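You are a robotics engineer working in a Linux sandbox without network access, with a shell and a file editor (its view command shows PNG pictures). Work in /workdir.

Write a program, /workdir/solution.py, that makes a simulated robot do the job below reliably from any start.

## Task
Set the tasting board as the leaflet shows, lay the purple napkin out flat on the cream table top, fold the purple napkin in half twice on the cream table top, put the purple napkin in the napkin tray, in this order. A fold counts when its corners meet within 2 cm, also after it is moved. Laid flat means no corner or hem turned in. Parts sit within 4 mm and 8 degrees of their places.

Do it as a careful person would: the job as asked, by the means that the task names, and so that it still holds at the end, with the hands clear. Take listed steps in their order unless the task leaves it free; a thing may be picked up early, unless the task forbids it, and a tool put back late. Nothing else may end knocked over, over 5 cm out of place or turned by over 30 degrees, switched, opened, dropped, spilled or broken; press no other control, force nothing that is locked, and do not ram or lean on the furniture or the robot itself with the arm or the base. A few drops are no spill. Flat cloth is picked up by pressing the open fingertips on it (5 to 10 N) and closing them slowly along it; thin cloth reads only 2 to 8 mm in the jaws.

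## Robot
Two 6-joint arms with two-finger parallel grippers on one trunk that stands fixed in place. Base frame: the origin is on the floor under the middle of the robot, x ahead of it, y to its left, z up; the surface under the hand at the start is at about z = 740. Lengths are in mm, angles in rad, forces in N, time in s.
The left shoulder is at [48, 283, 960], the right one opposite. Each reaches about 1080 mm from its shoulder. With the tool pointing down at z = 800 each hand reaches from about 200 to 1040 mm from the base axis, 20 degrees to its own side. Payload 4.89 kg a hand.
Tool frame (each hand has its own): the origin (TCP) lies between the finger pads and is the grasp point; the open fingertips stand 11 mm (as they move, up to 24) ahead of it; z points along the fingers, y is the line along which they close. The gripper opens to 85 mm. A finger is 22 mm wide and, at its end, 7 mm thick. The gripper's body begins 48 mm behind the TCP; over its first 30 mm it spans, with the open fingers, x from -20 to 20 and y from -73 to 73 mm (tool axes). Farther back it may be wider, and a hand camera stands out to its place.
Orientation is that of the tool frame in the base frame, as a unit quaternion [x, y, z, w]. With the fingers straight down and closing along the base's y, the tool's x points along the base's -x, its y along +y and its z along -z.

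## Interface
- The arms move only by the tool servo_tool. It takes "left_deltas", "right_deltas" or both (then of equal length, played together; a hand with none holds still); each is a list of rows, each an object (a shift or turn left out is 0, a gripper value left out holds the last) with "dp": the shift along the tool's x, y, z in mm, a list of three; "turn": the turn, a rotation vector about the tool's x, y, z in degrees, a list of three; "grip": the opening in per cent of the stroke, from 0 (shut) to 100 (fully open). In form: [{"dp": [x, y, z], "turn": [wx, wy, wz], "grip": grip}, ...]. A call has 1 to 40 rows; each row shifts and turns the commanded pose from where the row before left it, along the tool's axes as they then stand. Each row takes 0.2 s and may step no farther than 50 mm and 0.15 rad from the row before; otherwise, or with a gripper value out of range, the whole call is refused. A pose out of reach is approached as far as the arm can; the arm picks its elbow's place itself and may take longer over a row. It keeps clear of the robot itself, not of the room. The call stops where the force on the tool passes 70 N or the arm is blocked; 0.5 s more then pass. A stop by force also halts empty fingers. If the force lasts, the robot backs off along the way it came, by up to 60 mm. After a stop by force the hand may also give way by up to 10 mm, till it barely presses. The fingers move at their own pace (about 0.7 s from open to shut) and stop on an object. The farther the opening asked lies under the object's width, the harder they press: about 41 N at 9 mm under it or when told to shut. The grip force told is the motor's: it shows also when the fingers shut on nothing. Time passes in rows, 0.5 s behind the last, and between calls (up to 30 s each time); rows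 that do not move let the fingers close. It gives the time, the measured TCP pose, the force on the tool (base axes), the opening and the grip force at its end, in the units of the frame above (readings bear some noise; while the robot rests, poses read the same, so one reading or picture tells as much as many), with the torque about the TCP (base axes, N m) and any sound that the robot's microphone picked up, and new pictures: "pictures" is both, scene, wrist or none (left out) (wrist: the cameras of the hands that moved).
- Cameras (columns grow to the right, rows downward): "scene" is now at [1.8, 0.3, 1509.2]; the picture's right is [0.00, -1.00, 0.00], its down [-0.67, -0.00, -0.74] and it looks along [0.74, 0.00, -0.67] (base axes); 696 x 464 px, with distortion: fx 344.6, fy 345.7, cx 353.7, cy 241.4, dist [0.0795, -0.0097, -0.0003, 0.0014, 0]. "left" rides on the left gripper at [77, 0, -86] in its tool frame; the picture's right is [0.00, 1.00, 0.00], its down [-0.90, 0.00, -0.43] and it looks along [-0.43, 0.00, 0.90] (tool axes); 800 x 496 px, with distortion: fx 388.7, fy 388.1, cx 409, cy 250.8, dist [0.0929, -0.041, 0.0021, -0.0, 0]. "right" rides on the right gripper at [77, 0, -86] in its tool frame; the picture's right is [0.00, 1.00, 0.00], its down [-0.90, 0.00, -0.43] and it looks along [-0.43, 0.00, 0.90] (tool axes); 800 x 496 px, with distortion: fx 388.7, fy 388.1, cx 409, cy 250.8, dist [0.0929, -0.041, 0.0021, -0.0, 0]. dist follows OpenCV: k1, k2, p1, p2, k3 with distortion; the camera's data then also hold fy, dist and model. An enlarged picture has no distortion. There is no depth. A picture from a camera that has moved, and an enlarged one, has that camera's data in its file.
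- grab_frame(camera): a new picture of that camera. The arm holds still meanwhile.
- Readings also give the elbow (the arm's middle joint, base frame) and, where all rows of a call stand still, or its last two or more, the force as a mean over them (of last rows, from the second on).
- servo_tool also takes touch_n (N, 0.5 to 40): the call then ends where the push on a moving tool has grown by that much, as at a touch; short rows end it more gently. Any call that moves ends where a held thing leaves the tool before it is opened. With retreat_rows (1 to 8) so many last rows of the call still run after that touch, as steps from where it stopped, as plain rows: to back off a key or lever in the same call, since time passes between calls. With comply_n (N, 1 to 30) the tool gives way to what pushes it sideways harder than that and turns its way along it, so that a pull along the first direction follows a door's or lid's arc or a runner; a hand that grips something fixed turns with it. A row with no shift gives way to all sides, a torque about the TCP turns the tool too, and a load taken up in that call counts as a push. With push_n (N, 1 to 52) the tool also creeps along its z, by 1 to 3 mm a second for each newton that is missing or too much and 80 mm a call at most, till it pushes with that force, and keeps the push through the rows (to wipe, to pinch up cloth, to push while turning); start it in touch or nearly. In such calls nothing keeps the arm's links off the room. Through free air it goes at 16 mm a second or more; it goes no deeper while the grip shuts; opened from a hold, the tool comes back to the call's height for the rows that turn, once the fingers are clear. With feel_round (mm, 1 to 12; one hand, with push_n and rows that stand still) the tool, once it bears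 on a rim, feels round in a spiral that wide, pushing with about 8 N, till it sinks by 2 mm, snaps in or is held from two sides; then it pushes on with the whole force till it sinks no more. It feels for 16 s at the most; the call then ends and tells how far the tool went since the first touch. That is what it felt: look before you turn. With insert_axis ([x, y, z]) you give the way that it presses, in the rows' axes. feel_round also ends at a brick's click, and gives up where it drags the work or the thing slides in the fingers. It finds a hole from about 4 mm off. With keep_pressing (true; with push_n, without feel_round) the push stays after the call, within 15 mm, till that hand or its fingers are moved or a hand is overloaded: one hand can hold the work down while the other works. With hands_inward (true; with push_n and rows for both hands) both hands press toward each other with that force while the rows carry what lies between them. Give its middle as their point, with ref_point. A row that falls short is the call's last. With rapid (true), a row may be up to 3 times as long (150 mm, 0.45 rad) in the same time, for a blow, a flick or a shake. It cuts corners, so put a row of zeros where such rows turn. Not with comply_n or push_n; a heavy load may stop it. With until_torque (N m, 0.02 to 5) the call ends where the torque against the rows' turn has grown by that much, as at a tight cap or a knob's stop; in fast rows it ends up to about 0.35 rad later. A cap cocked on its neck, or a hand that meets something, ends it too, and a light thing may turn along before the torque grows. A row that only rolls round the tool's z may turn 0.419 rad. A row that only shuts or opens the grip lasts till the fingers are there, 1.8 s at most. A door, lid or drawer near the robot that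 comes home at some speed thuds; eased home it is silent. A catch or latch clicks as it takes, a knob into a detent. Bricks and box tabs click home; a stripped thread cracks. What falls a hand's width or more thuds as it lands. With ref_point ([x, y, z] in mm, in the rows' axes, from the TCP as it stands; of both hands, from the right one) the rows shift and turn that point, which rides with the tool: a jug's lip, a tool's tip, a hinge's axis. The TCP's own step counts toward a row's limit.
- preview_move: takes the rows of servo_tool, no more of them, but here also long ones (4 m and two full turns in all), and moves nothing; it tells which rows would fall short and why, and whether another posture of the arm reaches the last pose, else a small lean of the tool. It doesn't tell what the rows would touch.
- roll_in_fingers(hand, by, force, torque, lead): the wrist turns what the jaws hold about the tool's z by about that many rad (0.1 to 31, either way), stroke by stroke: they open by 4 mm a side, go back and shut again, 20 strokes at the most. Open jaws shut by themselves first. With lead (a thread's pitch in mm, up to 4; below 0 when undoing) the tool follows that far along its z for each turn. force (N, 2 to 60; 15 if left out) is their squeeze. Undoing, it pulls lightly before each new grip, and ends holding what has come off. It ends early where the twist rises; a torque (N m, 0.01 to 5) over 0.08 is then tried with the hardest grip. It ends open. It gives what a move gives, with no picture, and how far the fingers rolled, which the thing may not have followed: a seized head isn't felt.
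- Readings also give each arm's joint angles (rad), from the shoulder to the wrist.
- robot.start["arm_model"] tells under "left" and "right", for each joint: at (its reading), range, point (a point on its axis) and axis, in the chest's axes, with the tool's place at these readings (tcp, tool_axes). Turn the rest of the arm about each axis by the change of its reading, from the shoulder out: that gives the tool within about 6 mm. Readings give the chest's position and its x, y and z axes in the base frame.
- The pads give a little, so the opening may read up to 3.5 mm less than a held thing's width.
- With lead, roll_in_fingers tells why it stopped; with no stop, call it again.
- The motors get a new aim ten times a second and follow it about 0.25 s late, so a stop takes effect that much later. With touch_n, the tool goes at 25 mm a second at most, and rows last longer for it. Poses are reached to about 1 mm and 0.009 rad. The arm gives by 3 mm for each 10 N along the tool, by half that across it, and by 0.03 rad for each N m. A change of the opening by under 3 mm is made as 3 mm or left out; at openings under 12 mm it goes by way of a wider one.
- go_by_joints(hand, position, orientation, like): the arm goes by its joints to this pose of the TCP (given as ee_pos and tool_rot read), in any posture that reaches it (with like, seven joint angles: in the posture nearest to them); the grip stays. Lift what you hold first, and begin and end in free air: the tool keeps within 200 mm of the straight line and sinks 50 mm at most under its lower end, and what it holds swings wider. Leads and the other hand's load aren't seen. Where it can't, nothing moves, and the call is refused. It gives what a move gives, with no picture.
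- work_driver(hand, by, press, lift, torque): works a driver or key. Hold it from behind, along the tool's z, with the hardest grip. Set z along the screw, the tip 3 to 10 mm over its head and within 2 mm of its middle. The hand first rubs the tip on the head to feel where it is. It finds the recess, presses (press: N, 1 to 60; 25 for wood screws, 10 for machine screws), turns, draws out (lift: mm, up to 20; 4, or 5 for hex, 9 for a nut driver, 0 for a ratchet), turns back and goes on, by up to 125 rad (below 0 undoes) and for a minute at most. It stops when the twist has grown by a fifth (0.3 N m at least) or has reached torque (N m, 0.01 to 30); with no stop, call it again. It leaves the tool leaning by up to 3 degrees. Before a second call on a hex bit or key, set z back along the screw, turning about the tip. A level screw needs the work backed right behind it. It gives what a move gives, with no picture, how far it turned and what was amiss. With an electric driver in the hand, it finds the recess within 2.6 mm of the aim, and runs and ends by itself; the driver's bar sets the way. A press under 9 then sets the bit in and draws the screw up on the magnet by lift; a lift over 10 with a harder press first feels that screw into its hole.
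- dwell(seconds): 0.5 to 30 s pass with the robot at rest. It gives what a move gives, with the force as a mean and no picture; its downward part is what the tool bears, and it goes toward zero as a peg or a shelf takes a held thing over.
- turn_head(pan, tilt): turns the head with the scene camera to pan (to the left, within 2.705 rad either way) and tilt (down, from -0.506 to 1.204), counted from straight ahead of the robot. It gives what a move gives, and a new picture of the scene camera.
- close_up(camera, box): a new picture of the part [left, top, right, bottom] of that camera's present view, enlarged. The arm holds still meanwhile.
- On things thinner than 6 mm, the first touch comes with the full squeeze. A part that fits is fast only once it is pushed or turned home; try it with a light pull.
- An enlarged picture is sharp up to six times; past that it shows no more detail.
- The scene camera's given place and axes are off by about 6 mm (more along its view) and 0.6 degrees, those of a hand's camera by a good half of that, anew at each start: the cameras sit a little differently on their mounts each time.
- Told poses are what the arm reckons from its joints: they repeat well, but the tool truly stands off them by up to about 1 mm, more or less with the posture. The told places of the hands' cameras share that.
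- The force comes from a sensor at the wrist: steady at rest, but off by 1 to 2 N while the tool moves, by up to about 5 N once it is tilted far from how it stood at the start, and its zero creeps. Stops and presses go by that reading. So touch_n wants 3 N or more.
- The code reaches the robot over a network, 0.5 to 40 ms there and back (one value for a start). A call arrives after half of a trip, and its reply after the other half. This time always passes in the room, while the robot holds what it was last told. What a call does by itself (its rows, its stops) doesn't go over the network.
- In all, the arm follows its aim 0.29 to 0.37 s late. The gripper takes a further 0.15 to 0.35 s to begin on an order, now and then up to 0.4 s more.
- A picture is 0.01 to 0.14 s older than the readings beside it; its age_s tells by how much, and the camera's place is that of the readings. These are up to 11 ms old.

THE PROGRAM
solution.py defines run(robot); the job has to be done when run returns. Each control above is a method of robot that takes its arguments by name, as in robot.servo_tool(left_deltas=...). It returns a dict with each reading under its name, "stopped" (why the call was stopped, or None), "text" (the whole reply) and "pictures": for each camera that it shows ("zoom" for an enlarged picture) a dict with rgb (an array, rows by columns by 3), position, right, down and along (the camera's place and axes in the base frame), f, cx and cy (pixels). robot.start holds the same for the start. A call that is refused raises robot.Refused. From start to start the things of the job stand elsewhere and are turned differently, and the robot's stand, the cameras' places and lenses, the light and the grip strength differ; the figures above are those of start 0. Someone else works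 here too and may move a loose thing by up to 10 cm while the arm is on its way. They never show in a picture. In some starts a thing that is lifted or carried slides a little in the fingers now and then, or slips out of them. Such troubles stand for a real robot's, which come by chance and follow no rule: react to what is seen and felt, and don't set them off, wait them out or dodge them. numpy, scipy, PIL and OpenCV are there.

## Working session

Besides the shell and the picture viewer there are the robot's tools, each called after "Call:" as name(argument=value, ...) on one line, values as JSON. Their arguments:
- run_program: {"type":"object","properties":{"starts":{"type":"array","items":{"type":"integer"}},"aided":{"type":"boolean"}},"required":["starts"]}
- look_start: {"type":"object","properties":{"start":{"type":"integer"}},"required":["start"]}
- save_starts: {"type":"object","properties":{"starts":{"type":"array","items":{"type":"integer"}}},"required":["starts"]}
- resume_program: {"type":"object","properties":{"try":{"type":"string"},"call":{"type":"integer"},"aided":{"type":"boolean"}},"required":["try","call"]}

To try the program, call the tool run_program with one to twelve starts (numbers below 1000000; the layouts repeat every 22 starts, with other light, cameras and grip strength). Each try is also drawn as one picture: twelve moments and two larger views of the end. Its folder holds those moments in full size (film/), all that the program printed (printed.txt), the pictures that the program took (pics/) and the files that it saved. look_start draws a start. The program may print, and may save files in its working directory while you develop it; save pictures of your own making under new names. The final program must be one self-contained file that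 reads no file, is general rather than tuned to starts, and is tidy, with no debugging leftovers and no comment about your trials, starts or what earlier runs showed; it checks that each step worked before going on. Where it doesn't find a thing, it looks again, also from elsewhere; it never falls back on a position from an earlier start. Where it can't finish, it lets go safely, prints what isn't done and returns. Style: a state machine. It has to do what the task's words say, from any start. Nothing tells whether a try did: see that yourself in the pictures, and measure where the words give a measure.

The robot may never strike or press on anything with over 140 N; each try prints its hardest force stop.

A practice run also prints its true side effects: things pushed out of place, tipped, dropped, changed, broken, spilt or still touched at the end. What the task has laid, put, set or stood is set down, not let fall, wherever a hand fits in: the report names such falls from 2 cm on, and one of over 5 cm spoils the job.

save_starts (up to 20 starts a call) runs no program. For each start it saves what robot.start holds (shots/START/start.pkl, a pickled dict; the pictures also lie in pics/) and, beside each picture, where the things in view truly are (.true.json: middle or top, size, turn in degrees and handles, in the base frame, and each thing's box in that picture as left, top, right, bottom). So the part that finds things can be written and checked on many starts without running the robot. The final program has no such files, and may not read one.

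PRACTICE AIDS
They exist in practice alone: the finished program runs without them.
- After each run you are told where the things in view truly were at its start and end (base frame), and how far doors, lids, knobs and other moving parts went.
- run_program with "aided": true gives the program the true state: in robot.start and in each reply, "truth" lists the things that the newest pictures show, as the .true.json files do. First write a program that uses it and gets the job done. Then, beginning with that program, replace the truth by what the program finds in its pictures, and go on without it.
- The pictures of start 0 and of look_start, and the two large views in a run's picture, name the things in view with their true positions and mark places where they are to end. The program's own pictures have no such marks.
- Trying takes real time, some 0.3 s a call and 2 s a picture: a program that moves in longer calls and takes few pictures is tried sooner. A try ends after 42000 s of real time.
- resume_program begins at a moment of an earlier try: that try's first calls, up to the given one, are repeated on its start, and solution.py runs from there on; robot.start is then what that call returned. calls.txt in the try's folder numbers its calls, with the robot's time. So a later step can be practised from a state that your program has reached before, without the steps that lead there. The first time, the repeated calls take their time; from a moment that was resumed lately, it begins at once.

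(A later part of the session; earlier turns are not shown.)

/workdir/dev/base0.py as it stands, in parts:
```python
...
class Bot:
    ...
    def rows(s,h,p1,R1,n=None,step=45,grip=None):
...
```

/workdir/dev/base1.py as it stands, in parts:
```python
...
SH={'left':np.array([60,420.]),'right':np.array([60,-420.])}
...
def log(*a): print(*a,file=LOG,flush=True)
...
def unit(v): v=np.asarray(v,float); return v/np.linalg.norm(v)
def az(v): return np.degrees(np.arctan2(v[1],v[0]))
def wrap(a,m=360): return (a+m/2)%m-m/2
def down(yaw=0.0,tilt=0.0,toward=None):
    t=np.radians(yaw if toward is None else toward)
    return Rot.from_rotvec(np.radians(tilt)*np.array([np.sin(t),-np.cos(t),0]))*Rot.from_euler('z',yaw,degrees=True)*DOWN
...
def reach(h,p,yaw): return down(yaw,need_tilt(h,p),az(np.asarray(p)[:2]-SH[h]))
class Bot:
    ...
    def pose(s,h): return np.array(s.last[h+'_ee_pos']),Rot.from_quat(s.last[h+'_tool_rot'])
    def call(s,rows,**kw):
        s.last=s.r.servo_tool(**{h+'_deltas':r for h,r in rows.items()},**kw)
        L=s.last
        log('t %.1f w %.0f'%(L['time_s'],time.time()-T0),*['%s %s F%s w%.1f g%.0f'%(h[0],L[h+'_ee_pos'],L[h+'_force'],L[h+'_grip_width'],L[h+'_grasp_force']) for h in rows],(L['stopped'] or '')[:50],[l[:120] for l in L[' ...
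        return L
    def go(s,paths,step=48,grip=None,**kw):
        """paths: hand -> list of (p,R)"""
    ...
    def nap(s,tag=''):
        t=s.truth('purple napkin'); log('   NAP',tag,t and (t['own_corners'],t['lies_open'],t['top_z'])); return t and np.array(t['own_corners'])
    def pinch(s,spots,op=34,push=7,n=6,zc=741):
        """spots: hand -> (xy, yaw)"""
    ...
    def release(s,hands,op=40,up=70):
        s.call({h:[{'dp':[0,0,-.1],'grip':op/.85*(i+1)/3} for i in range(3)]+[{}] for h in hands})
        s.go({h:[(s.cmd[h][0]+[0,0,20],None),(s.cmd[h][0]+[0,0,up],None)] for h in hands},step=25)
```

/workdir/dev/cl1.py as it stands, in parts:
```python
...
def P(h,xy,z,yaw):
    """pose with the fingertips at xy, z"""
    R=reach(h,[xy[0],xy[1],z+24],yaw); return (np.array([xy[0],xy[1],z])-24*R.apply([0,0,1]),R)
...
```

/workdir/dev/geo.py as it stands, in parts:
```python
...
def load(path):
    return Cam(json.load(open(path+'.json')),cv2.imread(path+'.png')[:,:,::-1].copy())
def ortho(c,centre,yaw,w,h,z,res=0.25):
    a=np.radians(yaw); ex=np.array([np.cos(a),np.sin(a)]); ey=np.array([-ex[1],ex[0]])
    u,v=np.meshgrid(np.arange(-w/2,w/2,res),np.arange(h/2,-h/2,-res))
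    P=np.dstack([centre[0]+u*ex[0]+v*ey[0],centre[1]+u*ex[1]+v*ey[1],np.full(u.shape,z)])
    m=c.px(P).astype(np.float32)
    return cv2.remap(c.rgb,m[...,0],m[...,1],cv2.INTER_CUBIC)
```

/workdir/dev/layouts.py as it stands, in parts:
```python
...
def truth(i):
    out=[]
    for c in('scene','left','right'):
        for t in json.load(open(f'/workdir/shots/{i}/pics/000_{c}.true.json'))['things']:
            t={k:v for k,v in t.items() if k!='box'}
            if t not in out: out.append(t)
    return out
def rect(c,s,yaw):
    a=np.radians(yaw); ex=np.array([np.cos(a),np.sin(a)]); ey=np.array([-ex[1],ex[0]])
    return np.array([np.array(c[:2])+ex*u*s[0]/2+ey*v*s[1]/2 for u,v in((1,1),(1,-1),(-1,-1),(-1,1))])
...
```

```bash
cd /workdir; cat dev/cl1.py dev/layouts.py dev/sheet.py
```

```text
PARK={'left':([560,380,1000],down(0)),'right':([560,-380,1000],down(0))}
def look(b,xy,tag):
    b.go({'left':[([xy[0]-60,xy[1],1000],down(0))],'right':[PARK['right']]},grip=85,pictures='wrist')
    return b.nap(tag)
def cyaw(h,xy,d,pref=None):
    r=az(np.asarray(xy)-SH[h]) if pref is None else pref
    return r+wrap(az(d)+90-r,180)
def rot2(v,a): a=np.radians(a); return np.array([v[0]*np.cos(a)-v[1]*np.sin(a),v[0]*np.sin(a)+v[1]*np.cos(a)])
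def P(h,xy,z,yaw):
    """pose with the fingertips at xy, z"""
    R=reach(h,[xy[0],xy[1],z+24],yaw); return (np.array([xy[0],xy[1],z])-24*R.apply([0,0,1]),R)
def two_hand(b,tips,dirs,mid,inset=20,op=40):
    xy={h:tips[h]+dirs[h]*inset for h in SH}
    e=unit(xy['left']-xy['right']); n=np.array([e[1],-e[0]])
    side=1 if (dirs['left']+dirs['right'])@n>0 else -1
    yaw={'left':cyaw('left',xy['left'],dirs['left'],-110),'right':cyaw('right',xy['right'],dirs['right'],110)}
    fin={'left':unit([side,-1]),'right':unit([side,1])}
    yaw2={h:yaw[h]+wrap(az(fin[h])-az(dirs[h])) for h in SH}
    log('side',side,yaw,yaw2)
    ok=b.pinch({h:(xy[h],yaw[h]) for h in SH},op=op); b.nap('pinched')
    if not all(ok.values()):
        b.go({h:[(b.cmd[h][0]-[0,0,20],None)] for h in SH}); b.release(list(SH)); return False
    w=np.linalg.norm(xy['left']-xy['right'])/2; sg={'left':1,'right':-1}
    x0=mid[0]+side*150
    b.go({h:[P(h,xy[h],850,yaw[h]),P(h,[mid[0],mid[1]+sg[h]*w],1020,yaw2[h])] for h in SH},step=40)
    b.go({h:[P(h,[mid[0],mid[1]+sg[h]*110],1020,yaw2[h])] for h in SH})
    b.go({h:[P(h,[mid[0],mid[1]+sg[h]*140],1020,yaw2[h])] for h in SH},step=2.5,touch_n=4,pictures='scene'); b.nap('stretched')
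    w=(b.pose('left')[0][1]-b.pose('right')[0][1])/2-4
    b.go({h:[P(h,[x0,mid[1]+sg[h]*w],1010,yaw2[h]),P(h,[x0,mid[1]+sg[h]*w],985,yaw2[h]),P(h,[x0-side*230,mid[1]+sg[h]*w],775,yaw2[h]),P(h,[mid[0]-side*115,mid[1]+sg[h]*w],744,yaw2[h])] for h in SH},step=25,pictures='scene'); b.nap('laid')
    b.release(list(SH)); return True
def fold1(b,C,inset=20,op=40,H=85):
    cen=C[:,:2].mean(0); o=np.argsort(C[:,0]); near=sorted(o[:2],key=lambda i:-C[i,1]); far=sorted(o[2:],key=lambda i:-C[i,1])
    src={h:C[i,:2] for h,i in zip(SH,near)}; dst={h:C[i,:2] for h,i in zip(SH,far)}
    d={h:unit(cen-src[h]) for h in SH}; xy={h:src[h]+d[h]*inset for h in SH}
    yaw={h:cyaw(h,xy[h],d[h],-110 if h=='left' else 110) for h in SH}
    b.pinch({h:(xy[h],yaw[h]) for h in SH},op=op); b.nap('pinched')
    end={h:dst[h]+unit(cen-dst[h])*inset for h in SH}
    b.go({h:[P(h,xy[h]+(end[h]-xy[h])*f,742+z,yaw[h]) for f,z in((.08,25),(.3,H*.85),(.5,H),(.75,H*.65),(.95,15),(1,5))] for h in SH},step=22,pictures='wrist'); b.nap('folded')
    b.release(list(SH))
def run(robot):
    b=Bot(robot)
    yc=b.truth('cream table top')['top'][1]; tr=b.truth('napkin tray')
    C=b.nap('start'); cen=np.array(b.truth('purple napkin')['centre'])[:2]
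    rng=np.random.default_rng(int(robot.start['pictures']['scene']['rgb'].sum()))
    b.n=int(rng.choice([2,8])); b.push=float(rng.choice([5,9])); inset=float(rng.choice([18,28])); log('VAR',b.n,b.push,inset)
    mid=np.array([750,yc+55])
    for k in range(3):
        C=b.nap(); tips={'left':C[3,:2],'right':C[2,:2]}
        if two_hand(b,tips,{h:unit(cen-tips[h]) for h in SH},mid,inset=inset,op=inset*2): break
    C=look(b,mid,'flat')
    if b.truth('purple napkin')['lies_open']<0.8: return
    fold1(b,C,inset,inset*2)
    F=C; C=look(b,mid+[60,0],'fold1')
    cen=F[:,:2].mean(0); o=np.argsort(C[:,1]); r=C[o[:2],:2].mean(0); l=C[o[2:],:2].mean(0); e=unit(r-l); n=np.array([e[1],-e[0]])
    src=l+n*55; dst=r+n*55; xy=src+e*20; end=dst-e*20; yaw=cyaw('left',xy,e)
    b.pinch({'left':(xy,yaw)},op=40); b.nap('pinched'); H=85
    b.go({'left':[P('left',xy+(end-xy)*f,743+z,yaw) for f,z in((.08,25),(.3,H*.85),(.5,H),(.75,H*.65),(.95,18),(1,8))]},step=22,pictures='both'); b.nap('folded')
    b.release(['left'])
    C=look(b,mid+[60,-40],'fold2')
    log('end',time.strftime('%H:%M:%S'))
import json,numpy as np,cv2
def truth(i):
    out=[]
    for c in('scene','left','right'):
        for t in json.load(open(f'/workdir/shots/{i}/pics/000_{c}.true.json'))['things']:
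            t={k:v for k,v in t.items() if k!='box'}
            if t not in out: out.append(t)
    return out
def rect(c,s,yaw):
    a=np.radians(yaw); ex=np.array([np.cos(a),np.sin(a)]); ey=np.array([-ex[1],ex[0]])
    return np.array([np.array(c[:2])+ex*u*s[0]/2+ey*v*s[1]/2 for u,v in((1,1),(1,-1),(-1,-1),(-1,1))])
if __name__=='__main__':
    ims=[]
    for i in range(20):
        im=np.full((200,480,3),255,np.uint8); P=lambda p:np.int32(np.round(np.stack([(800-np.asarray(p)[...,1])*0.3,(1180-np.asarray(p)[...,0])*0.3],-1)))
        for t in truth(i):
            if t['name']=='tasting cup': cv2.circle(im,tuple(P(t['centre']).tolist()),7,(0,0,255),-1)
            elif 'corners' in t:
                cv2.polylines(im,[P(t['corners'])],True,(160,0,160),1)
            else: cv2.polylines(im,[P(rect(t.get('centre',t.get('top')),t['size'],t['yaw']))],True,(0,0,0),1)
        for s in(420,-420):
            cv2.circle(im,tuple(P([60,s]).tolist()),int(905*.3),(0,180,0),1); cv2.circle(im,tuple(P([60,s]).tolist()),int(1045*.3),(255,180,0),1)
        cv2.putText(im,str(i),(2,20),0,.7,(0,0,0),2); ims.append(im)
    cv2.imwrite('/workdir/pics/a.png',np.vstack([np.hstack(ims[i:i+4]) for i in range(0,20,4)]))
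import sys,glob,cv2,numpy as np,os
# sheet.py out cols width files...
out,cols,w=sys.argv[1],int(sys.argv[2]),int(sys.argv[3])
ims=[]
for f in sys.argv[4:]:
    im=cv2.imread(f); h=int(w*0.64)
    s=min(w/im.shape[1],h/im.shape[0]); im=cv2.resize(im,None,fx=s,fy=s,interpolation=cv2.INTER_AREA)
    c=np.zeros((h,w,3),np.uint8); c[:im.shape[0],:im.shape[1]]=im[:h,:w]
    cv2.putText(c,os.path.basename(f)[:-4],(3,14),0,0.5,(0,0,0),3); cv2.putText(c,os.path.basename(f)[:-4],(3,14),0,0.5,(0,255,255),1)
    ims.append(c)
while len(ims)%cols: ims.append(ims[0]*0)
cv2.imwrite(out,np.vstack([np.hstack(ims[i:i+cols]) for i in range(0,len(ims),cols)]))
```

View /workdir/start0/pics/000_scene.png

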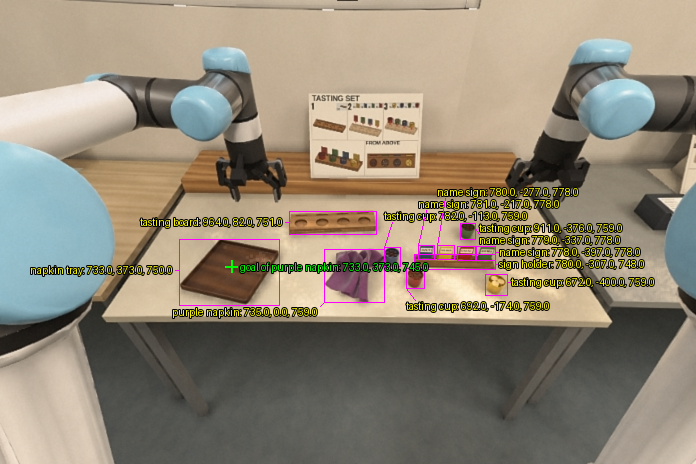

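```bash
cd /workdir; python3 -c "
import json
d=json.load(open('shots/0/pics/000_scene.true.json'))
for k,v in d.items():
    if k!='things': print(k,v)
for t in d['things']: print(t)
"; python3 dev/layouts.py; ls pics; cat runs/007_start105/log.txt | tail -30
```

```text
time_s 0.0
{'name': 'tasting board', 'centre': [964.0, 82.0, 751.0], 'size': [300.0, 90.0, 22.0], 'yaw': -86.0, 'tilt': 0, 'foot_top_z': [740.0, 762.0], 'box': [289, 211, 376, 234]}
{'name': 'tasting cup', 'centre': [692.0, -174.0, 759.0], 'size': [48.0, 48.0, 38.0], 'yaw': 87.0, 'tilt': 0, 'foot_top_z': [740.0, 778.0], 'box': [406, 268, 424, 288]}
{'name': 'name sign', 'centre': [779.0, -337.0, 778.0], 'size': [40.0, 5.0, 60.0], 'yaw': -91.0, 'tilt': 0, 'foot_top_z': [748.0, 808.0], 'box': [457, 246, 475, 260]}
{'name': 'tasting cup', 'centre': [911.0, -376.0, 759.0], 'size': [48.0, 48.0, 38.0], 'yaw': 99.0, 'tilt': 0, 'foot_top_z': [740.0, 778.0], 'box': [460, 223, 475, 239]}
{'name': 'name sign', 'centre': [778.0, -397.0, 778.0], 'size': [40.0, 5.0, 60.0], 'yaw': -91.0, 'tilt': 0, 'foot_top_z': [748.0, 808.0], 'box': [476, 246, 495, 260]}
{'name': 'tasting cup', 'centre': [782.0, -113.0, 759.0], 'size': [48.0, 48.0, 38.0], 'yaw': -113.0, 'tilt': 0, 'foot_top_z': [740.0, 778.0], 'box': [384, 247, 400, 266]}
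{'name': 'name sign', 'centre': [781.0, -217.0, 778.0], 'size': [40.0, 5.0, 60.0], 'yaw': -91.0, 'tilt': 0, 'foot_top_z': [748.0, 808.0], 'box': [418, 245, 434, 259]}
{'name': 'tasting cup', 'centre': [672.0, -400.0, 759.0], 'size': [48.0, 48.0, 38.0], 'yaw': -98.0, 'tilt': 0, 'foot_top_z': [740.0, 778.0], 'box': [485, 274, 507, 295]}
{'name': 'name sign', 'centre': [780.0, -277.0, 778.0], 'size': [40.0, 5.0, 60.0], 'yaw': -91.0, 'tilt': 0, 'foot_top_z': [748.0, 808.0], 'box': [437, 245, 454, 259]}
{'name': 'purple napkin', 'centre': [735.0, 0.0, 759.0], 'corners': [[776.0, -88.0, 757.0], [820.0, 37.0, 741.0], [683.0, 93.0, 741.0], [618.0, -38.0, 741.0]], 'top_z': 805.0, 'own_corners': [[830.0, 10.0, 741.0], [753.0, -41.0, 741.0], [618.0, -38.0, 741.0], [683.0, 93.0, 741.0]], 'lies_open': 0.25, 'box': [324, 249, 384, 302]}
{'name': 'cream table top', 'top': [860.0, 0.0, 740.0], 'size': [1320.0, 560.0], 'yaw': -90.0}
{'name': 'napkin tray', 'top': [733.0, 373.0, 745.0], 'size': [200.0, 200.0], 'yaw': -105.0}
{'name': 'napkin tray', 'centre': [733.0, 373.0, 750.0], 'size': [210.0, 210.0, 20.0], 'yaw': -105.0, 'tilt': 0, 'foot_top_z': [740.0, 760.0], 'box': [179, 239, 279, 305]}
{'name': 'sign holder', 'centre': [780.0, -307.0, 748.0], 'size': [240.0, 50.0, 16.0], 'yaw': -91.0, 'tilt': 0, 'foot_top_z': [740.0, 756.0], 'box': [414, 254, 495, 269]}
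a.png
sc0.png
sc1.png
sc2.png
sc3.png
sc4.png
t 17.8 w 228 l [749.4, 165.3, 1045.6] F[0.7, -0.5, -0.4] w2.0 g8 r [750.6, -55.7, 1046.0] F[0.3, 0.4, 0.0] w1.6 g21  
t 20.8 w 261 l [749.6, 196.2, 1045.3] F[-0.1, -0.7, 0.2] w2.0 g9 r [751.0, -86.1, 1045.2] F[-0.3, 0.5, 0.0] w1.6 g20  
   NAP stretched ([[777.0, 203.0, 753.0], [747.0, -72.0, 756.0], [750.0, -85.0, 1020.0], [749.0, 195.0, 1020.0]], 0.11, 1033.0)
t 25.9 w 328 l [634.7, 192.8, 769.2] F[0.3, -0.2, -0.2] w2.0 g8 r [635.6, -82.7, 770.0] F[0.2, -0.3, 0.8] w1.6 g21  
   NAP laid ([[882.0, 182.0, 743.0], [821.0, -82.0, 741.0], [634.0, -81.0, 744.0], [634.0, 192.0, 744.0]], 0.81, 761.0)
t 28.1 w 350 l [634.7, 192.8, 769.3] F[0.0, 0.1, 0.1] w40.0 g0 r [635.8, -82.8, 770.1] F[0.0, -0.4, 0.1] w40.8 g0  
t 29.3 w 358 l [634.8, 193.0, 839.5] F[0.4, -0.1, -0.1] w40.0 g0 r [635.2, -82.9, 839.4] F[0.1, -0.1, -0.3] w40.8 g0  
t 33.3 w 370 l [689.7, 56.2, 1001.2] F[0.2, -0.2, -0.2] w85.2 g0 r [560.5, -380.6, 1002.0] F[0.3, 0.1, -0.3] w85.2 g0  
   NAP flat ([[882.0, 182.0, 744.0], [821.0, -82.0, 741.0], [626.0, -87.0, 741.0], [609.0, 202.0, 741.0]], 0.84, 760.0)
t 38.0 w 385 l [621.0, 189.3, 774.1] F[0.3, -0.1, 0.3] w36.0 g0 r [636.7, -73.4, 774.5] F[-0.1, -0.4, 0.3] w36.4 g0  
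t 50.1 w 543 l [621.3, 188.9, 765.5] F[-0.6, 0.2, 4.7] w1.6 g24 r [637.3, -73.3, 765.6] F[-0.6, -0.4, 5.2] w0.0 g1  
t 51.6 w 560 l [620.9, 189.5, 793.0] F[0.4, -0.3, -0.4] w1.6 g24 r [637.5, -73.6, 794.3] F[0.0, -0.5, -0.7] w0.0 g0  
   NAP pinched ([[887.0, 186.0, 743.0], [820.0, -78.0, 741.0], [619.0, -82.0, 741.0], [610.0, 188.0, 757.0]], 0.85, 779.0)
t 55.4 w 606 l [868.2, 170.5, 772.7] F[0.0, -0.1, 0.6] w1.6 g24 r [811.4, -67.3, 773.7] F[-0.2, -0.3, 0.3] w0.0 g0  
   NAP folded ([[912.0, 169.0, 741.0], [813.0, -74.0, 741.0], [660.0, -14.0, 741.0], [845.0, 161.0, 742.0]], 0.51, 767.0)
t 57.6 w 631 l [868.0, 170.5, 772.4] F[0.2, 0.0, 0.0] w39.6 g0 r [811.5, -67.3, 773.7] F[-0.1, -0.4, -0.1] w40.0 g0  
t 58.8 w 639 l [867.9, 170.5, 842.6] F[0.2, -0.5, -0.3] w39.6 g0 r [811.4, -67.4, 843.4] F[0.1, -0.2, -0.8] w40.0 g0  
t 63.8 w 654 l [749.2, 55.4, 1001.5] F[0.0, 0.1, 0.0] w85.2 g0 r [560.1, -380.0, 1002.4] F[0.2, 0.0, 0.0] w85.2 g0  
   NAP fold1 ([[928.0, 155.0, 742.0], [813.0, -75.0, 741.0], [659.0, -14.0, 741.0], [847.0, 168.0, 743.0]], 0.51, 765.0)
t 66.7 w 664 l [831.0, 177.7, 774.4] F[0.1, 0.0, 0.4] w40.0 g0  
t 71.0 w 702 l [831.9, 178.1, 766.2] F[-0.5, 0.1, 5.4] w0.0 g19  
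t 72.5 w 712 l [831.3, 178.3, 793.1] F[0.1, 0.2, -0.3] w0.0 g20  
   NAP pinched ([[924.0, 163.0, 741.0], [812.0, -77.0, 741.0], [657.0, -14.0, 741.0], [843.0, 164.0, 747.0]], 0.52, 765.0)
t 76.0 w 728 l [702.4, 4.1, 775.8] F[0.1, 0.1, 0.2] w0.0 g20  
   NAP folded ([[924.0, 163.0, 741.0], [812.0, -77.0, 741.0], [653.0, -15.0, 741.0], [842.0, 165.0, 743.0]], 0.52, 763.0)
t 78.3 w 748 l [702.4, 4.1, 775.9] F[0.4, 0.4, 0.4] w40.0 g0  
t 79.5 w 755 l [702.0, 4.6, 846.4] F[0.3, -0.3, -0.2] w40.0 g0  
t 81.2 w 763 l [748.2, 15.1, 1001.4] F[0.1, -0.7, -0.1] w85.2 g0 r [560.0, -380.0, 1002.4] F[0.0, -0.1, 0.2] w85.2 g0  
   NAP fold2 ([[925.0, 164.0, 741.0], [812.0, -77.0, 741.0], [655.0, -10.0, 741.0], [843.0, 165.0, 747.0]], 0.52, 765.0)
end 02:14:39
```

View /workdir/pics/a.png

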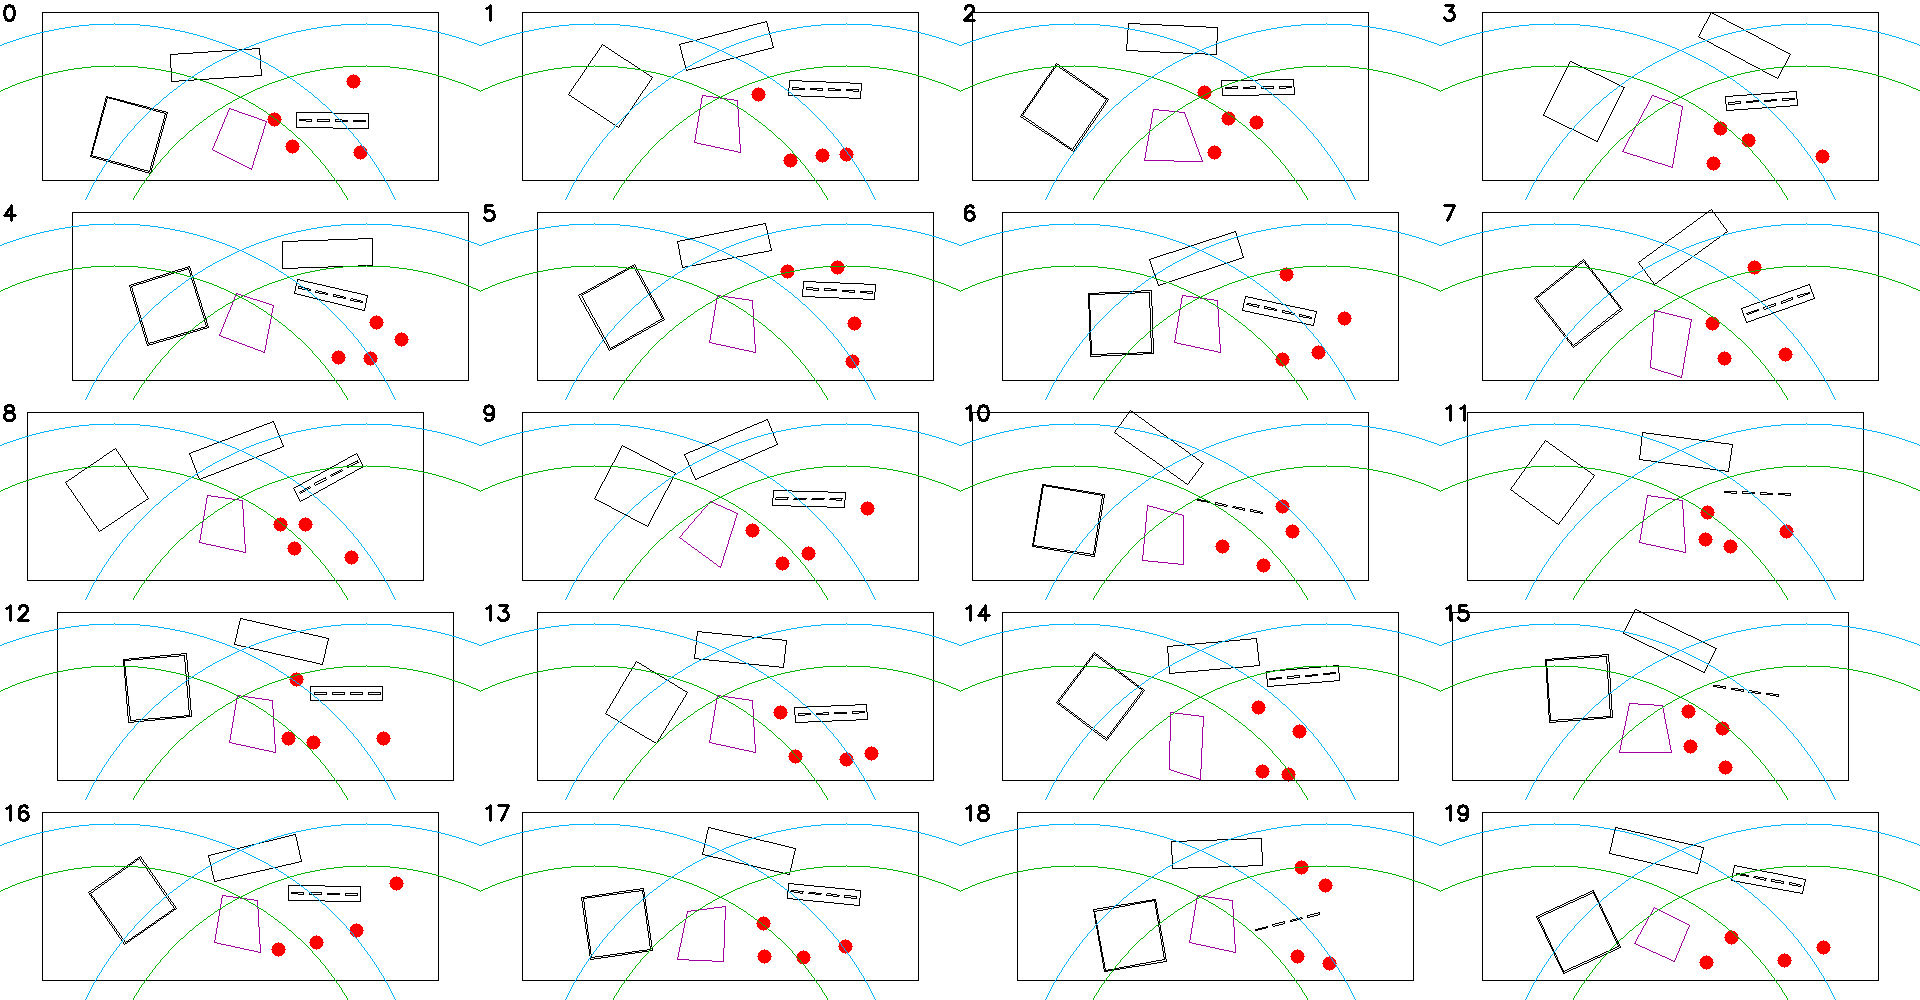

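```bash
cd /workdir; cat > dev/room.py <<'E'
import sys; sys.path.insert(0,'dev')
from layouts import *
def sep(A,B):
    best=-1e9
    for P,Q in((A,B),(B,A)):
        c=P.mean(0)
        for i in range(len(P)):
            e=P[(i+1)%len(P)]-P[i]; n=np.array([e[1],-e[0]])/np.linalg.norm(e)
            if (P[i]-c)@n<0:n=-n
            best=max(best,((Q-P[i])@n).min())
    return best
for i in range(20):
    T=truth(i); yc=[t for t in T if t['name']=='cream table top'][0]['top'][1]
    tr=[t for t in T if t['name']=='napkin tray' and 'centre' in t]
    if tr: tray=rect(tr[0]['centre'],tr[0]['size'],tr[0]['yaw'])
    else:
        t=[t for t in T if t['name']=='napkin tray'][0]; tray=rect(t['top'],[210,210],t['yaw'])
    S=[t for t in T if t['name']=='name sign']; c=np.mean([s['centre'] for s in S],0); hold=rect(c,[240,50],S[0]['yaw'])
    out=[]
    for ths in([0],range(-30,31,5)):
        best=(1e9,)
        for th in ths:
            a=np.radians(th); x0=592+150*(abs(np.cos(a))+abs(np.sin(a)))
            for cx in x0+np.arange(0,60,10):
                for cy in range(-250,251,5):
                    Q=rect([cx,cy],[300,300],th)
                    if min(sep(Q,tray),sep(Q,hold))<15: continue
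                    G=rect([cx,cy],[280,270],th)
                    d=max(np.linalg.norm(G[0]-[60,420]),np.linalg.norm(G[1]-[60,-420]))
                    if d<best[0]: best=(round(d),round(cx),cy,th)
        out.append(best)
    ys=[cy for cy in range(-300,300,5) if min(sep(rect([745,cy],[300,300],0),tray),sep(rect([745,cy],[300,300],0),hold))>0]
    print(i,yc,out,(ys[0],ys[-1]) if ys else None,'gap',round(sep(tray,hold)))
E
python3 dev/room.py
```

```text
0 0.0 [(870, 742, 0, 0), (870, 742, 0, 0)] (-35, 90) gap 432
1 0.0 [(870, 742, 0, 0), (870, 742, 0, 0)] (-75, 90) gap 451
2 100.0 [(906, 742, 95, 0), (905, 766, 120, -10)] (80, 155) gap 380
3 0.0 [(1000000000.0,), (908, 775, 25, -5)] (5, 30) gap 327
4 -100.0 [(1000000000.0,), (1000000000.0,)] None gap 306
5 -50.0 [(870, 742, 0, 0), (870, 742, 0, 0)] (-120, 35) gap 456
6 0.0 [(1000000000.0,), (1000000000.0,)] None gap 302
7 0.0 [(870, 742, 0, 0), (870, 742, 0, 0)] (-50, 40) gap 377
8 50.0 [(870, 742, 0, 0), (870, 742, 0, 0)] (-25, 145) gap 432
9 0.0 [(870, 742, 0, 0), (870, 742, 0, 0)] (-20, 15) gap 319
10 100.0 [(1000000000.0,), (1000000000.0,)] None gap 300
11 50.0 [(880, 742, 30, 0), (880, 742, 30, 0)] (15, 155) gap 420
12 -50.0 [(872, 742, -5, 0), (872, 742, -5, 0)] (-80, 10) gap 401
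13 -50.0 [(893, 742, -65, 0), (893, 755, -75, 5)] (-95, -50) gap 349
14 0.0 [(870, 742, 0, 0), (870, 742, 0, 0)] (-70, 35) gap 409
15 100.0 [(1000000000.0,), (1000000000.0,)] (55, 75) gap 328
16 0.0 [(873, 742, 10, 0), (873, 742, 10, 0)] (-5, 60) gap 372
17 0.0 [(870, 742, 0, 0), (870, 742, 0, 0)] (-70, 75) gap 469
18 -50.0 [(1000000000.0,), (1000000000.0,)] None gap 299
19 0.0 [(870, 742, 0, 0), (870, 742, 0, 0)] (-115, 50) gap 431
```

```bash
cd /workdir; ls runs/007_start105/pics | head -40; python3 - <<'E'
import sys; sys.path.insert(0,'dev')
from geo import *; from layouts import truth
ims=[]
for i in range(20):
    t=[t for t in truth(i) if t['name']=='purple napkin'][0]; c=load(f'shots/{i}/pics/000_scene')
    cen=np.array(t['centre'][:2]); im=ortho(c,cen,-90,320,320,742,1.0)
    for k,p in enumerate(t['own_corners']):
        q=(int(160-(p[1]-cen[1])),int(160-(p[0]-cen[0]))); cv2.circle(im,q,3,(255,255,0) if p[2]<745 else (255,0,0),-1); cv2.putText(im,str(k),q,0,.5,(0,90,0),1)
    cv2.putText(im,str(i),(2,16),0,.6,(0,0,0),2); ims.append(im[:,:,::-1])
cv2.imwrite('pics/a.png',np.vstack([np.hstack(ims[i:i+5]) for i in range(0,20,5)]))
E
```

```text
000_left.json
000_left.png
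000_right.json
000_right.png
000_scene.json
000_scene.png
003_left.json
003_left.png
003_right.json
003_right.png
008_scene.json
008_scene.png
009_scene.json
009_scene.png
012_left.json
012_left.png
012_right.json
012_right.png
015_left.json
015_left.png
015_right.json
015_right.png
018_left.json
018_left.png
018_right.json
018_right.png
022_left.json
022_left.png
022_right.json
022_right.png
025_left.json
025_left.png
028_left.json
028_left.png
028_scene.json
028_scene.png
031_left.json
031_left.png
031_right.json
031_right.png
```

View /workdir/pics/a.png

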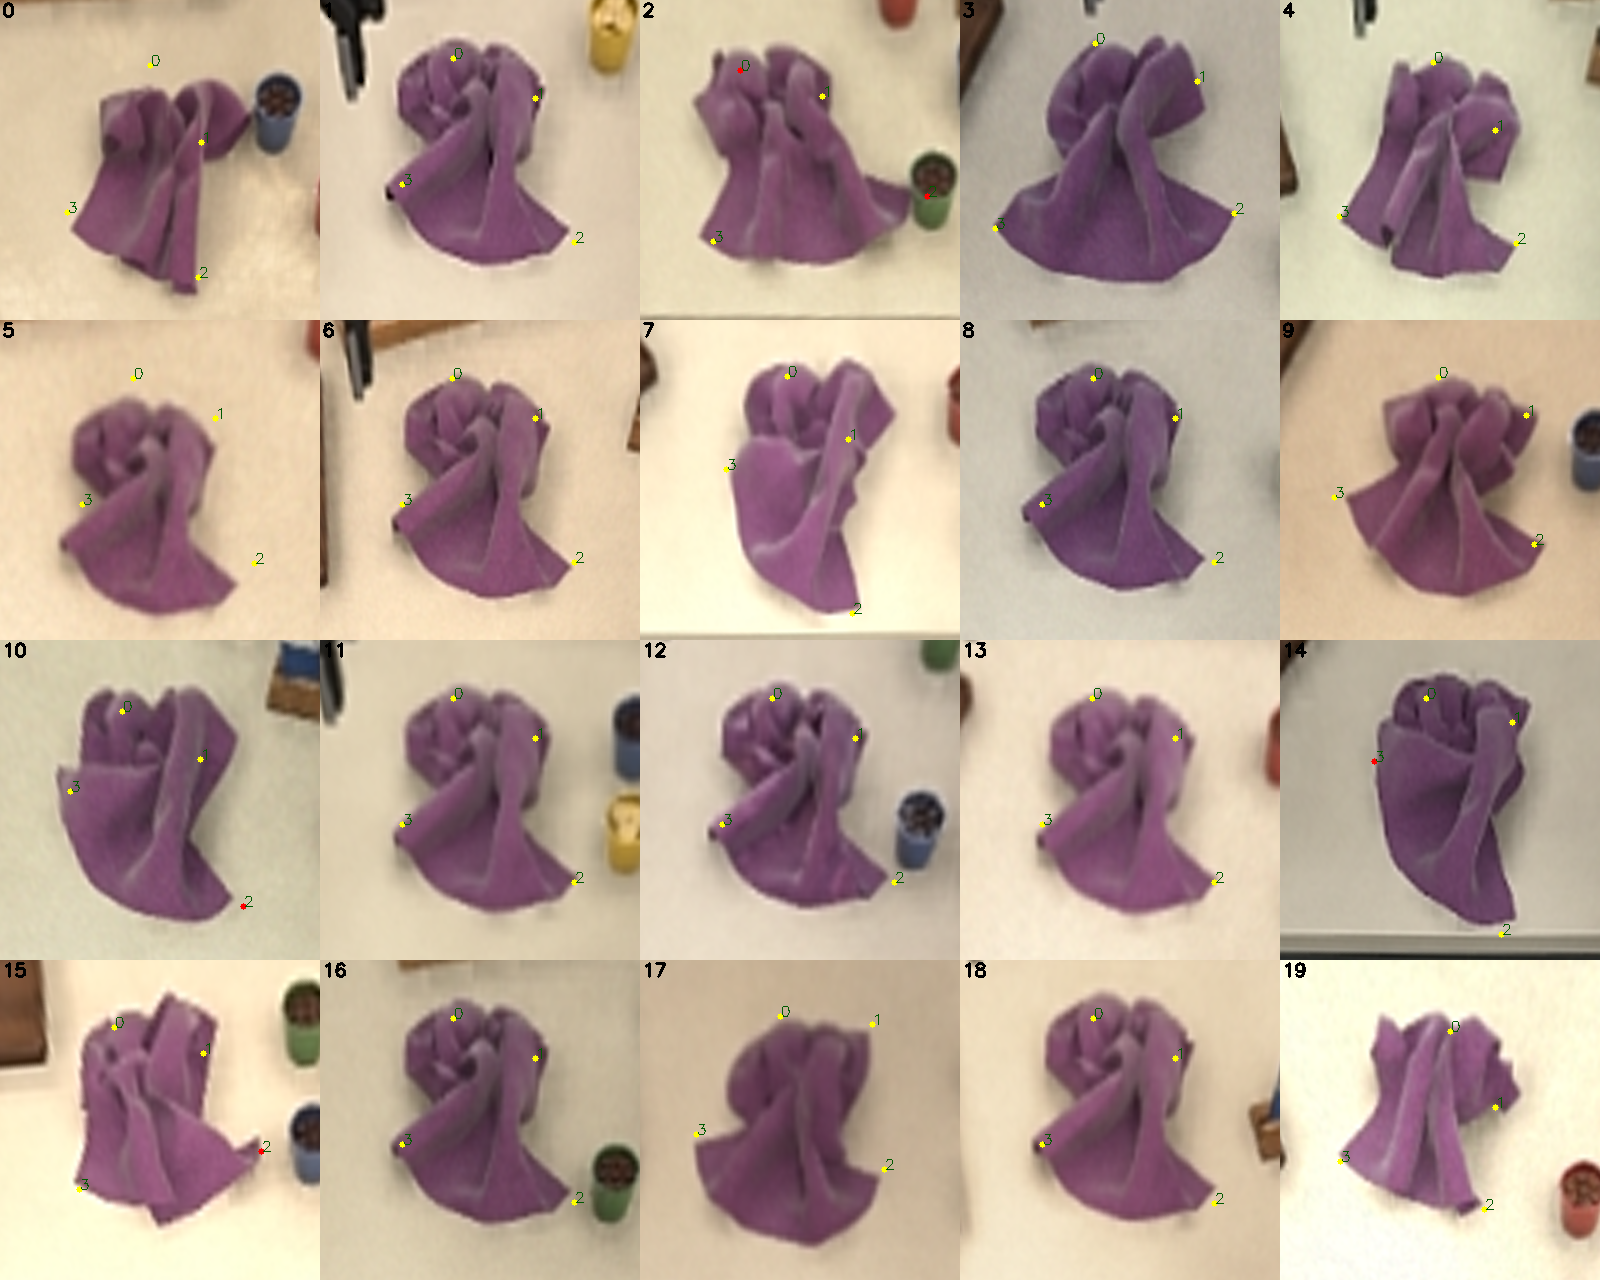

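```bash
cd /workdir; cat > dev/cl2.py <<'E'
PARK={'left':([560,380,1000],down(0)),'right':([560,-380,1000],down(0))}
SG={'left':1,'right':-1}
def look(b,xy,tag):
    b.go({'left':[([xy[0]-60,xy[1],1000],down(0))],'right':[PARK['right']]},grip=85,pictures='wrist')
    return b.nap(tag)
def cyaw(h,xy,d,pref):
    return pref+wrap(az(d)+90-pref,180)
def tipat(xy,z,R): return (np.array([xy[0],xy[1],z])-24*R.apply([0,0,1]),R)
def P(h,xy,z,yaw): return tipat(xy,z,reach(h,[xy[0],xy[1],z+24],yaw))
def lay(b,tips,dirs,my,V):
    inset=18; xy={h:tips[h]+dirs[h]*inset for h in SH}
    yaw={h:cyaw(h,xy[h],dirs[h],-110*SG[h]) for h in SH}
    yaw2={h:yaw[h]+wrap(az([1,-SG[h]])-az(dirs[h])) for h in SH}
    b.n=2; b.push=7
    ok=b.pinch({h:(xy[h],yaw[h]) for h in SH},op=36); b.nap('pinched')
    if not all(ok.values()):
        b.go({h:[(b.cmd[h][0]-[0,0,20],None)] for h in SH}); b.release(list(SH)); return False
    w=np.linalg.norm(xy['left']-xy['right'])/2
    b.go({h:[P(h,xy[h],850,yaw[h]),P(h,[780,my+SG[h]*w],1065,yaw2[h]),P(h,[800,my+SG[h]*125],1065,yaw2[h])] for h in SH},step=45)
    b.go({h:[P(h,[800,my+SG[h]*145],1065,yaw2[h])] for h in SH},step=3,touch_n=3,pictures='scene'); b.nap('stretched')
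    w=(b.pose('left')[0][1]-b.pose('right')[0][1])/2-V['slack']
    path={'A':[(940,1060),(935,1030),(885,1010),(660,790),(608,745)],'B':[(940,1060),(935,1025),(640,775),(608,745)]}[V['lay']]
    b.go({h:[P(h,[x,my+SG[h]*w],z,yaw2[h]) for x,z in path[:1]] for h in SH},step=25)
    b.go({h:[P(h,[x,my+SG[h]*w],z,yaw2[h]) for x,z in path[1:]] for h in SH},step=V['lstep'],pictures='scene'); b.nap('laid')
    b.release(list(SH)); return True
def edge_pinch(b,spots,V,lean={}):
    """spots: hand -> (edge point, inward normal, preferred yaw)"""
    a,o=V['a'],7; op=a+o; paths={}; rows={}; out={}
    for h,(e,n,pref) in spots.items():
        yaw=cyaw(h,e,n,pref); R=down(yaw,V['tl'],az(n)); c=e+n*(a-o)/2; out[h]=yaw
        paths[h]=[tipat(c,815,R),tipat(c,749,R)]
        seq=[op]+[w for w in(op*.75,op*.5) if w>=14]+[0]; k={'inner':.5,'sym':0,'outer':-.5}[V['mode']]
        rows[h]=[{}]*3+[{'dp':(R.inv().apply([*(n*(k*(w0-w1)+.01)),0])*[1,1,0]).tolist(),'grip':w1/.85} for w0,w1 in zip(seq,seq[1:])]+[{'dp':[0.02*(-1)**i,0,0]} for i in range(5)]
    b.go(paths,grip=op)
    b.call(rows,push_n=V['push'],pictures='wrist')
    for h in spots:
        p,R=b.pose(h); b.cmd[h]=(p+b.cmd[h][1].apply([0,0,4]),b.cmd[h][1])
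    b.go({h:[(b.cmd[h][0]+[0,0,8],None),(b.cmd[h][0]+[0,0,24],None)] for h in spots},step=8,pictures='wrist'); b.nap('pinched')
    return out if all(b.last[h+'_grip_width']>0.4 for h in spots) else None
def put_back(b,hs):
    b.go({h:[(b.cmd[h][0]-[0,0,15],None)] for h in hs}); b.release(hs)
def fold(b,spots,dst,V,tag):
    yaw=edge_pinch(b,spots,V)
    if yaw is None: put_back(b,list(spots)); return False
    a=V['a']; paths={}
    for h,(e,n,_) in spots.items():
        s=e+n*a; t=dst[h]-n*a; L=np.linalg.norm(t-s); H=L/2*V['H']
        paths[h]=[tipat(s+(t-s)*f,742+z,down(yaw[h],V['lean']*g,az(-n))) for f,z,g in((.1,L*.12+10,0),(.3,H*.7,0),(.5,H,.2),(.7,H*.7,.6),(.9,L*.1+10,1),(1,12,1))]
    b.go(paths,step=20,pictures='both'); b.nap(tag+' held')
    b.call({h:[{'grip':20/.85}] for h in spots})
    b.go({h:[(b.cmd[h][0]+[*(spots[h][1]*(a+12)),3],None),(b.cmd[h][0]+[*(spots[h][1]*(a+25)),70],None)] for h in spots},step=15)
    return True
def errs(C,pairs): return [round(float(np.linalg.norm(C[i,:2]-C[j,:2]))) for i,j in pairs]
def run(robot):
    b=Bot(robot)
    rng=np.random.default_rng(int(robot.start['pictures']['scene']['rgb'].sum()))
    ch=lambda *x:x[rng.integers(len(x))]
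    V=dict(lay=ch('A','B'),lstep=ch(20,45),slack=ch(2,8),a=ch(20,32),mode=ch('inner','sym','outer'),push=ch(5,10),tl=ch(0,3),H=ch(.85,1),lean=35); log('VAR',V); print(V)
    my=70
    for k in range(3):
        C=b.nap(); cen=C[:,:2].mean(0); tips={'left':C[3,:2],'right':C[2,:2]}
        if lay(b,tips,{h:unit(cen-tips[h]) for h in SH},my,V):
            C=look(b,[750,my],'flat'); op=b.truth('purple napkin')['lies_open']; e=errs(C,((0,1),(1,2),(2,3),(3,0))); print('flat',op,e)
            if min(e)>280: break
    else: return
    for k in range(2):
        C=b.nap()[:,:2]; u=unit(C[0]-C[1]); n=unit(C[2]+C[3]-C[0]-C[1])
        if fold(b,{'left':(C[0]-u*16,n,-90),'right':(C[1]+u*16,n,90)},{'left':C[3]-u*16,'right':C[2]+u*16},V,'fold1'): break
        print('miss1')
    C=look(b,[680,my],'fold1'); e=errs(C,((0,3),(1,2))); print('fold1',e,(C[0]-C[3])[:2],(C[1]-C[2])[:2])
    if max(e)>45: return
    for k in range(3):
        C=b.nap()[:,:2]; n=unit(C[1]+C[2]-C[0]-C[3]); u=np.array([-n[1],n[0]])
        l=(C[0]+C[3])/2+u*70; l=l+n*min((C[0]-l)@n,(C[3]-l)@n); r=(C[1]+C[2])/2+u*70
        if fold(b,{'left':(l,n,0)},{'left':r},V,'fold2'): break
        print('miss2'); V['mode']=ch('inner','sym','outer'); V['a']=ch(20,32); log('VAR',V)
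    C=look(b,[680,my-60],'fold2'); print('fold2',errs(C,((0,1),(3,2),(0,2),(1,3))),C.tolist())
    C=C[:,:2]; c=C.mean(0); n=unit([0,1]); e=c+[70,0]; e[1]=C[:,1].min()
    edge_pinch(b,{'left':(e,n,0)},V); print('w4',b.last['left_grip_width'])
    b.go({'left':[(b.cmd['left'][0]+[0,60,170],None)]},step=25,pictures='both'); print('lift',b.nap('lifted').tolist())
    log('end',time.strftime('%H:%M:%S'))
E
cat dev/base1.py dev/cl2.py > solution.py
```

```text
(no output)
```

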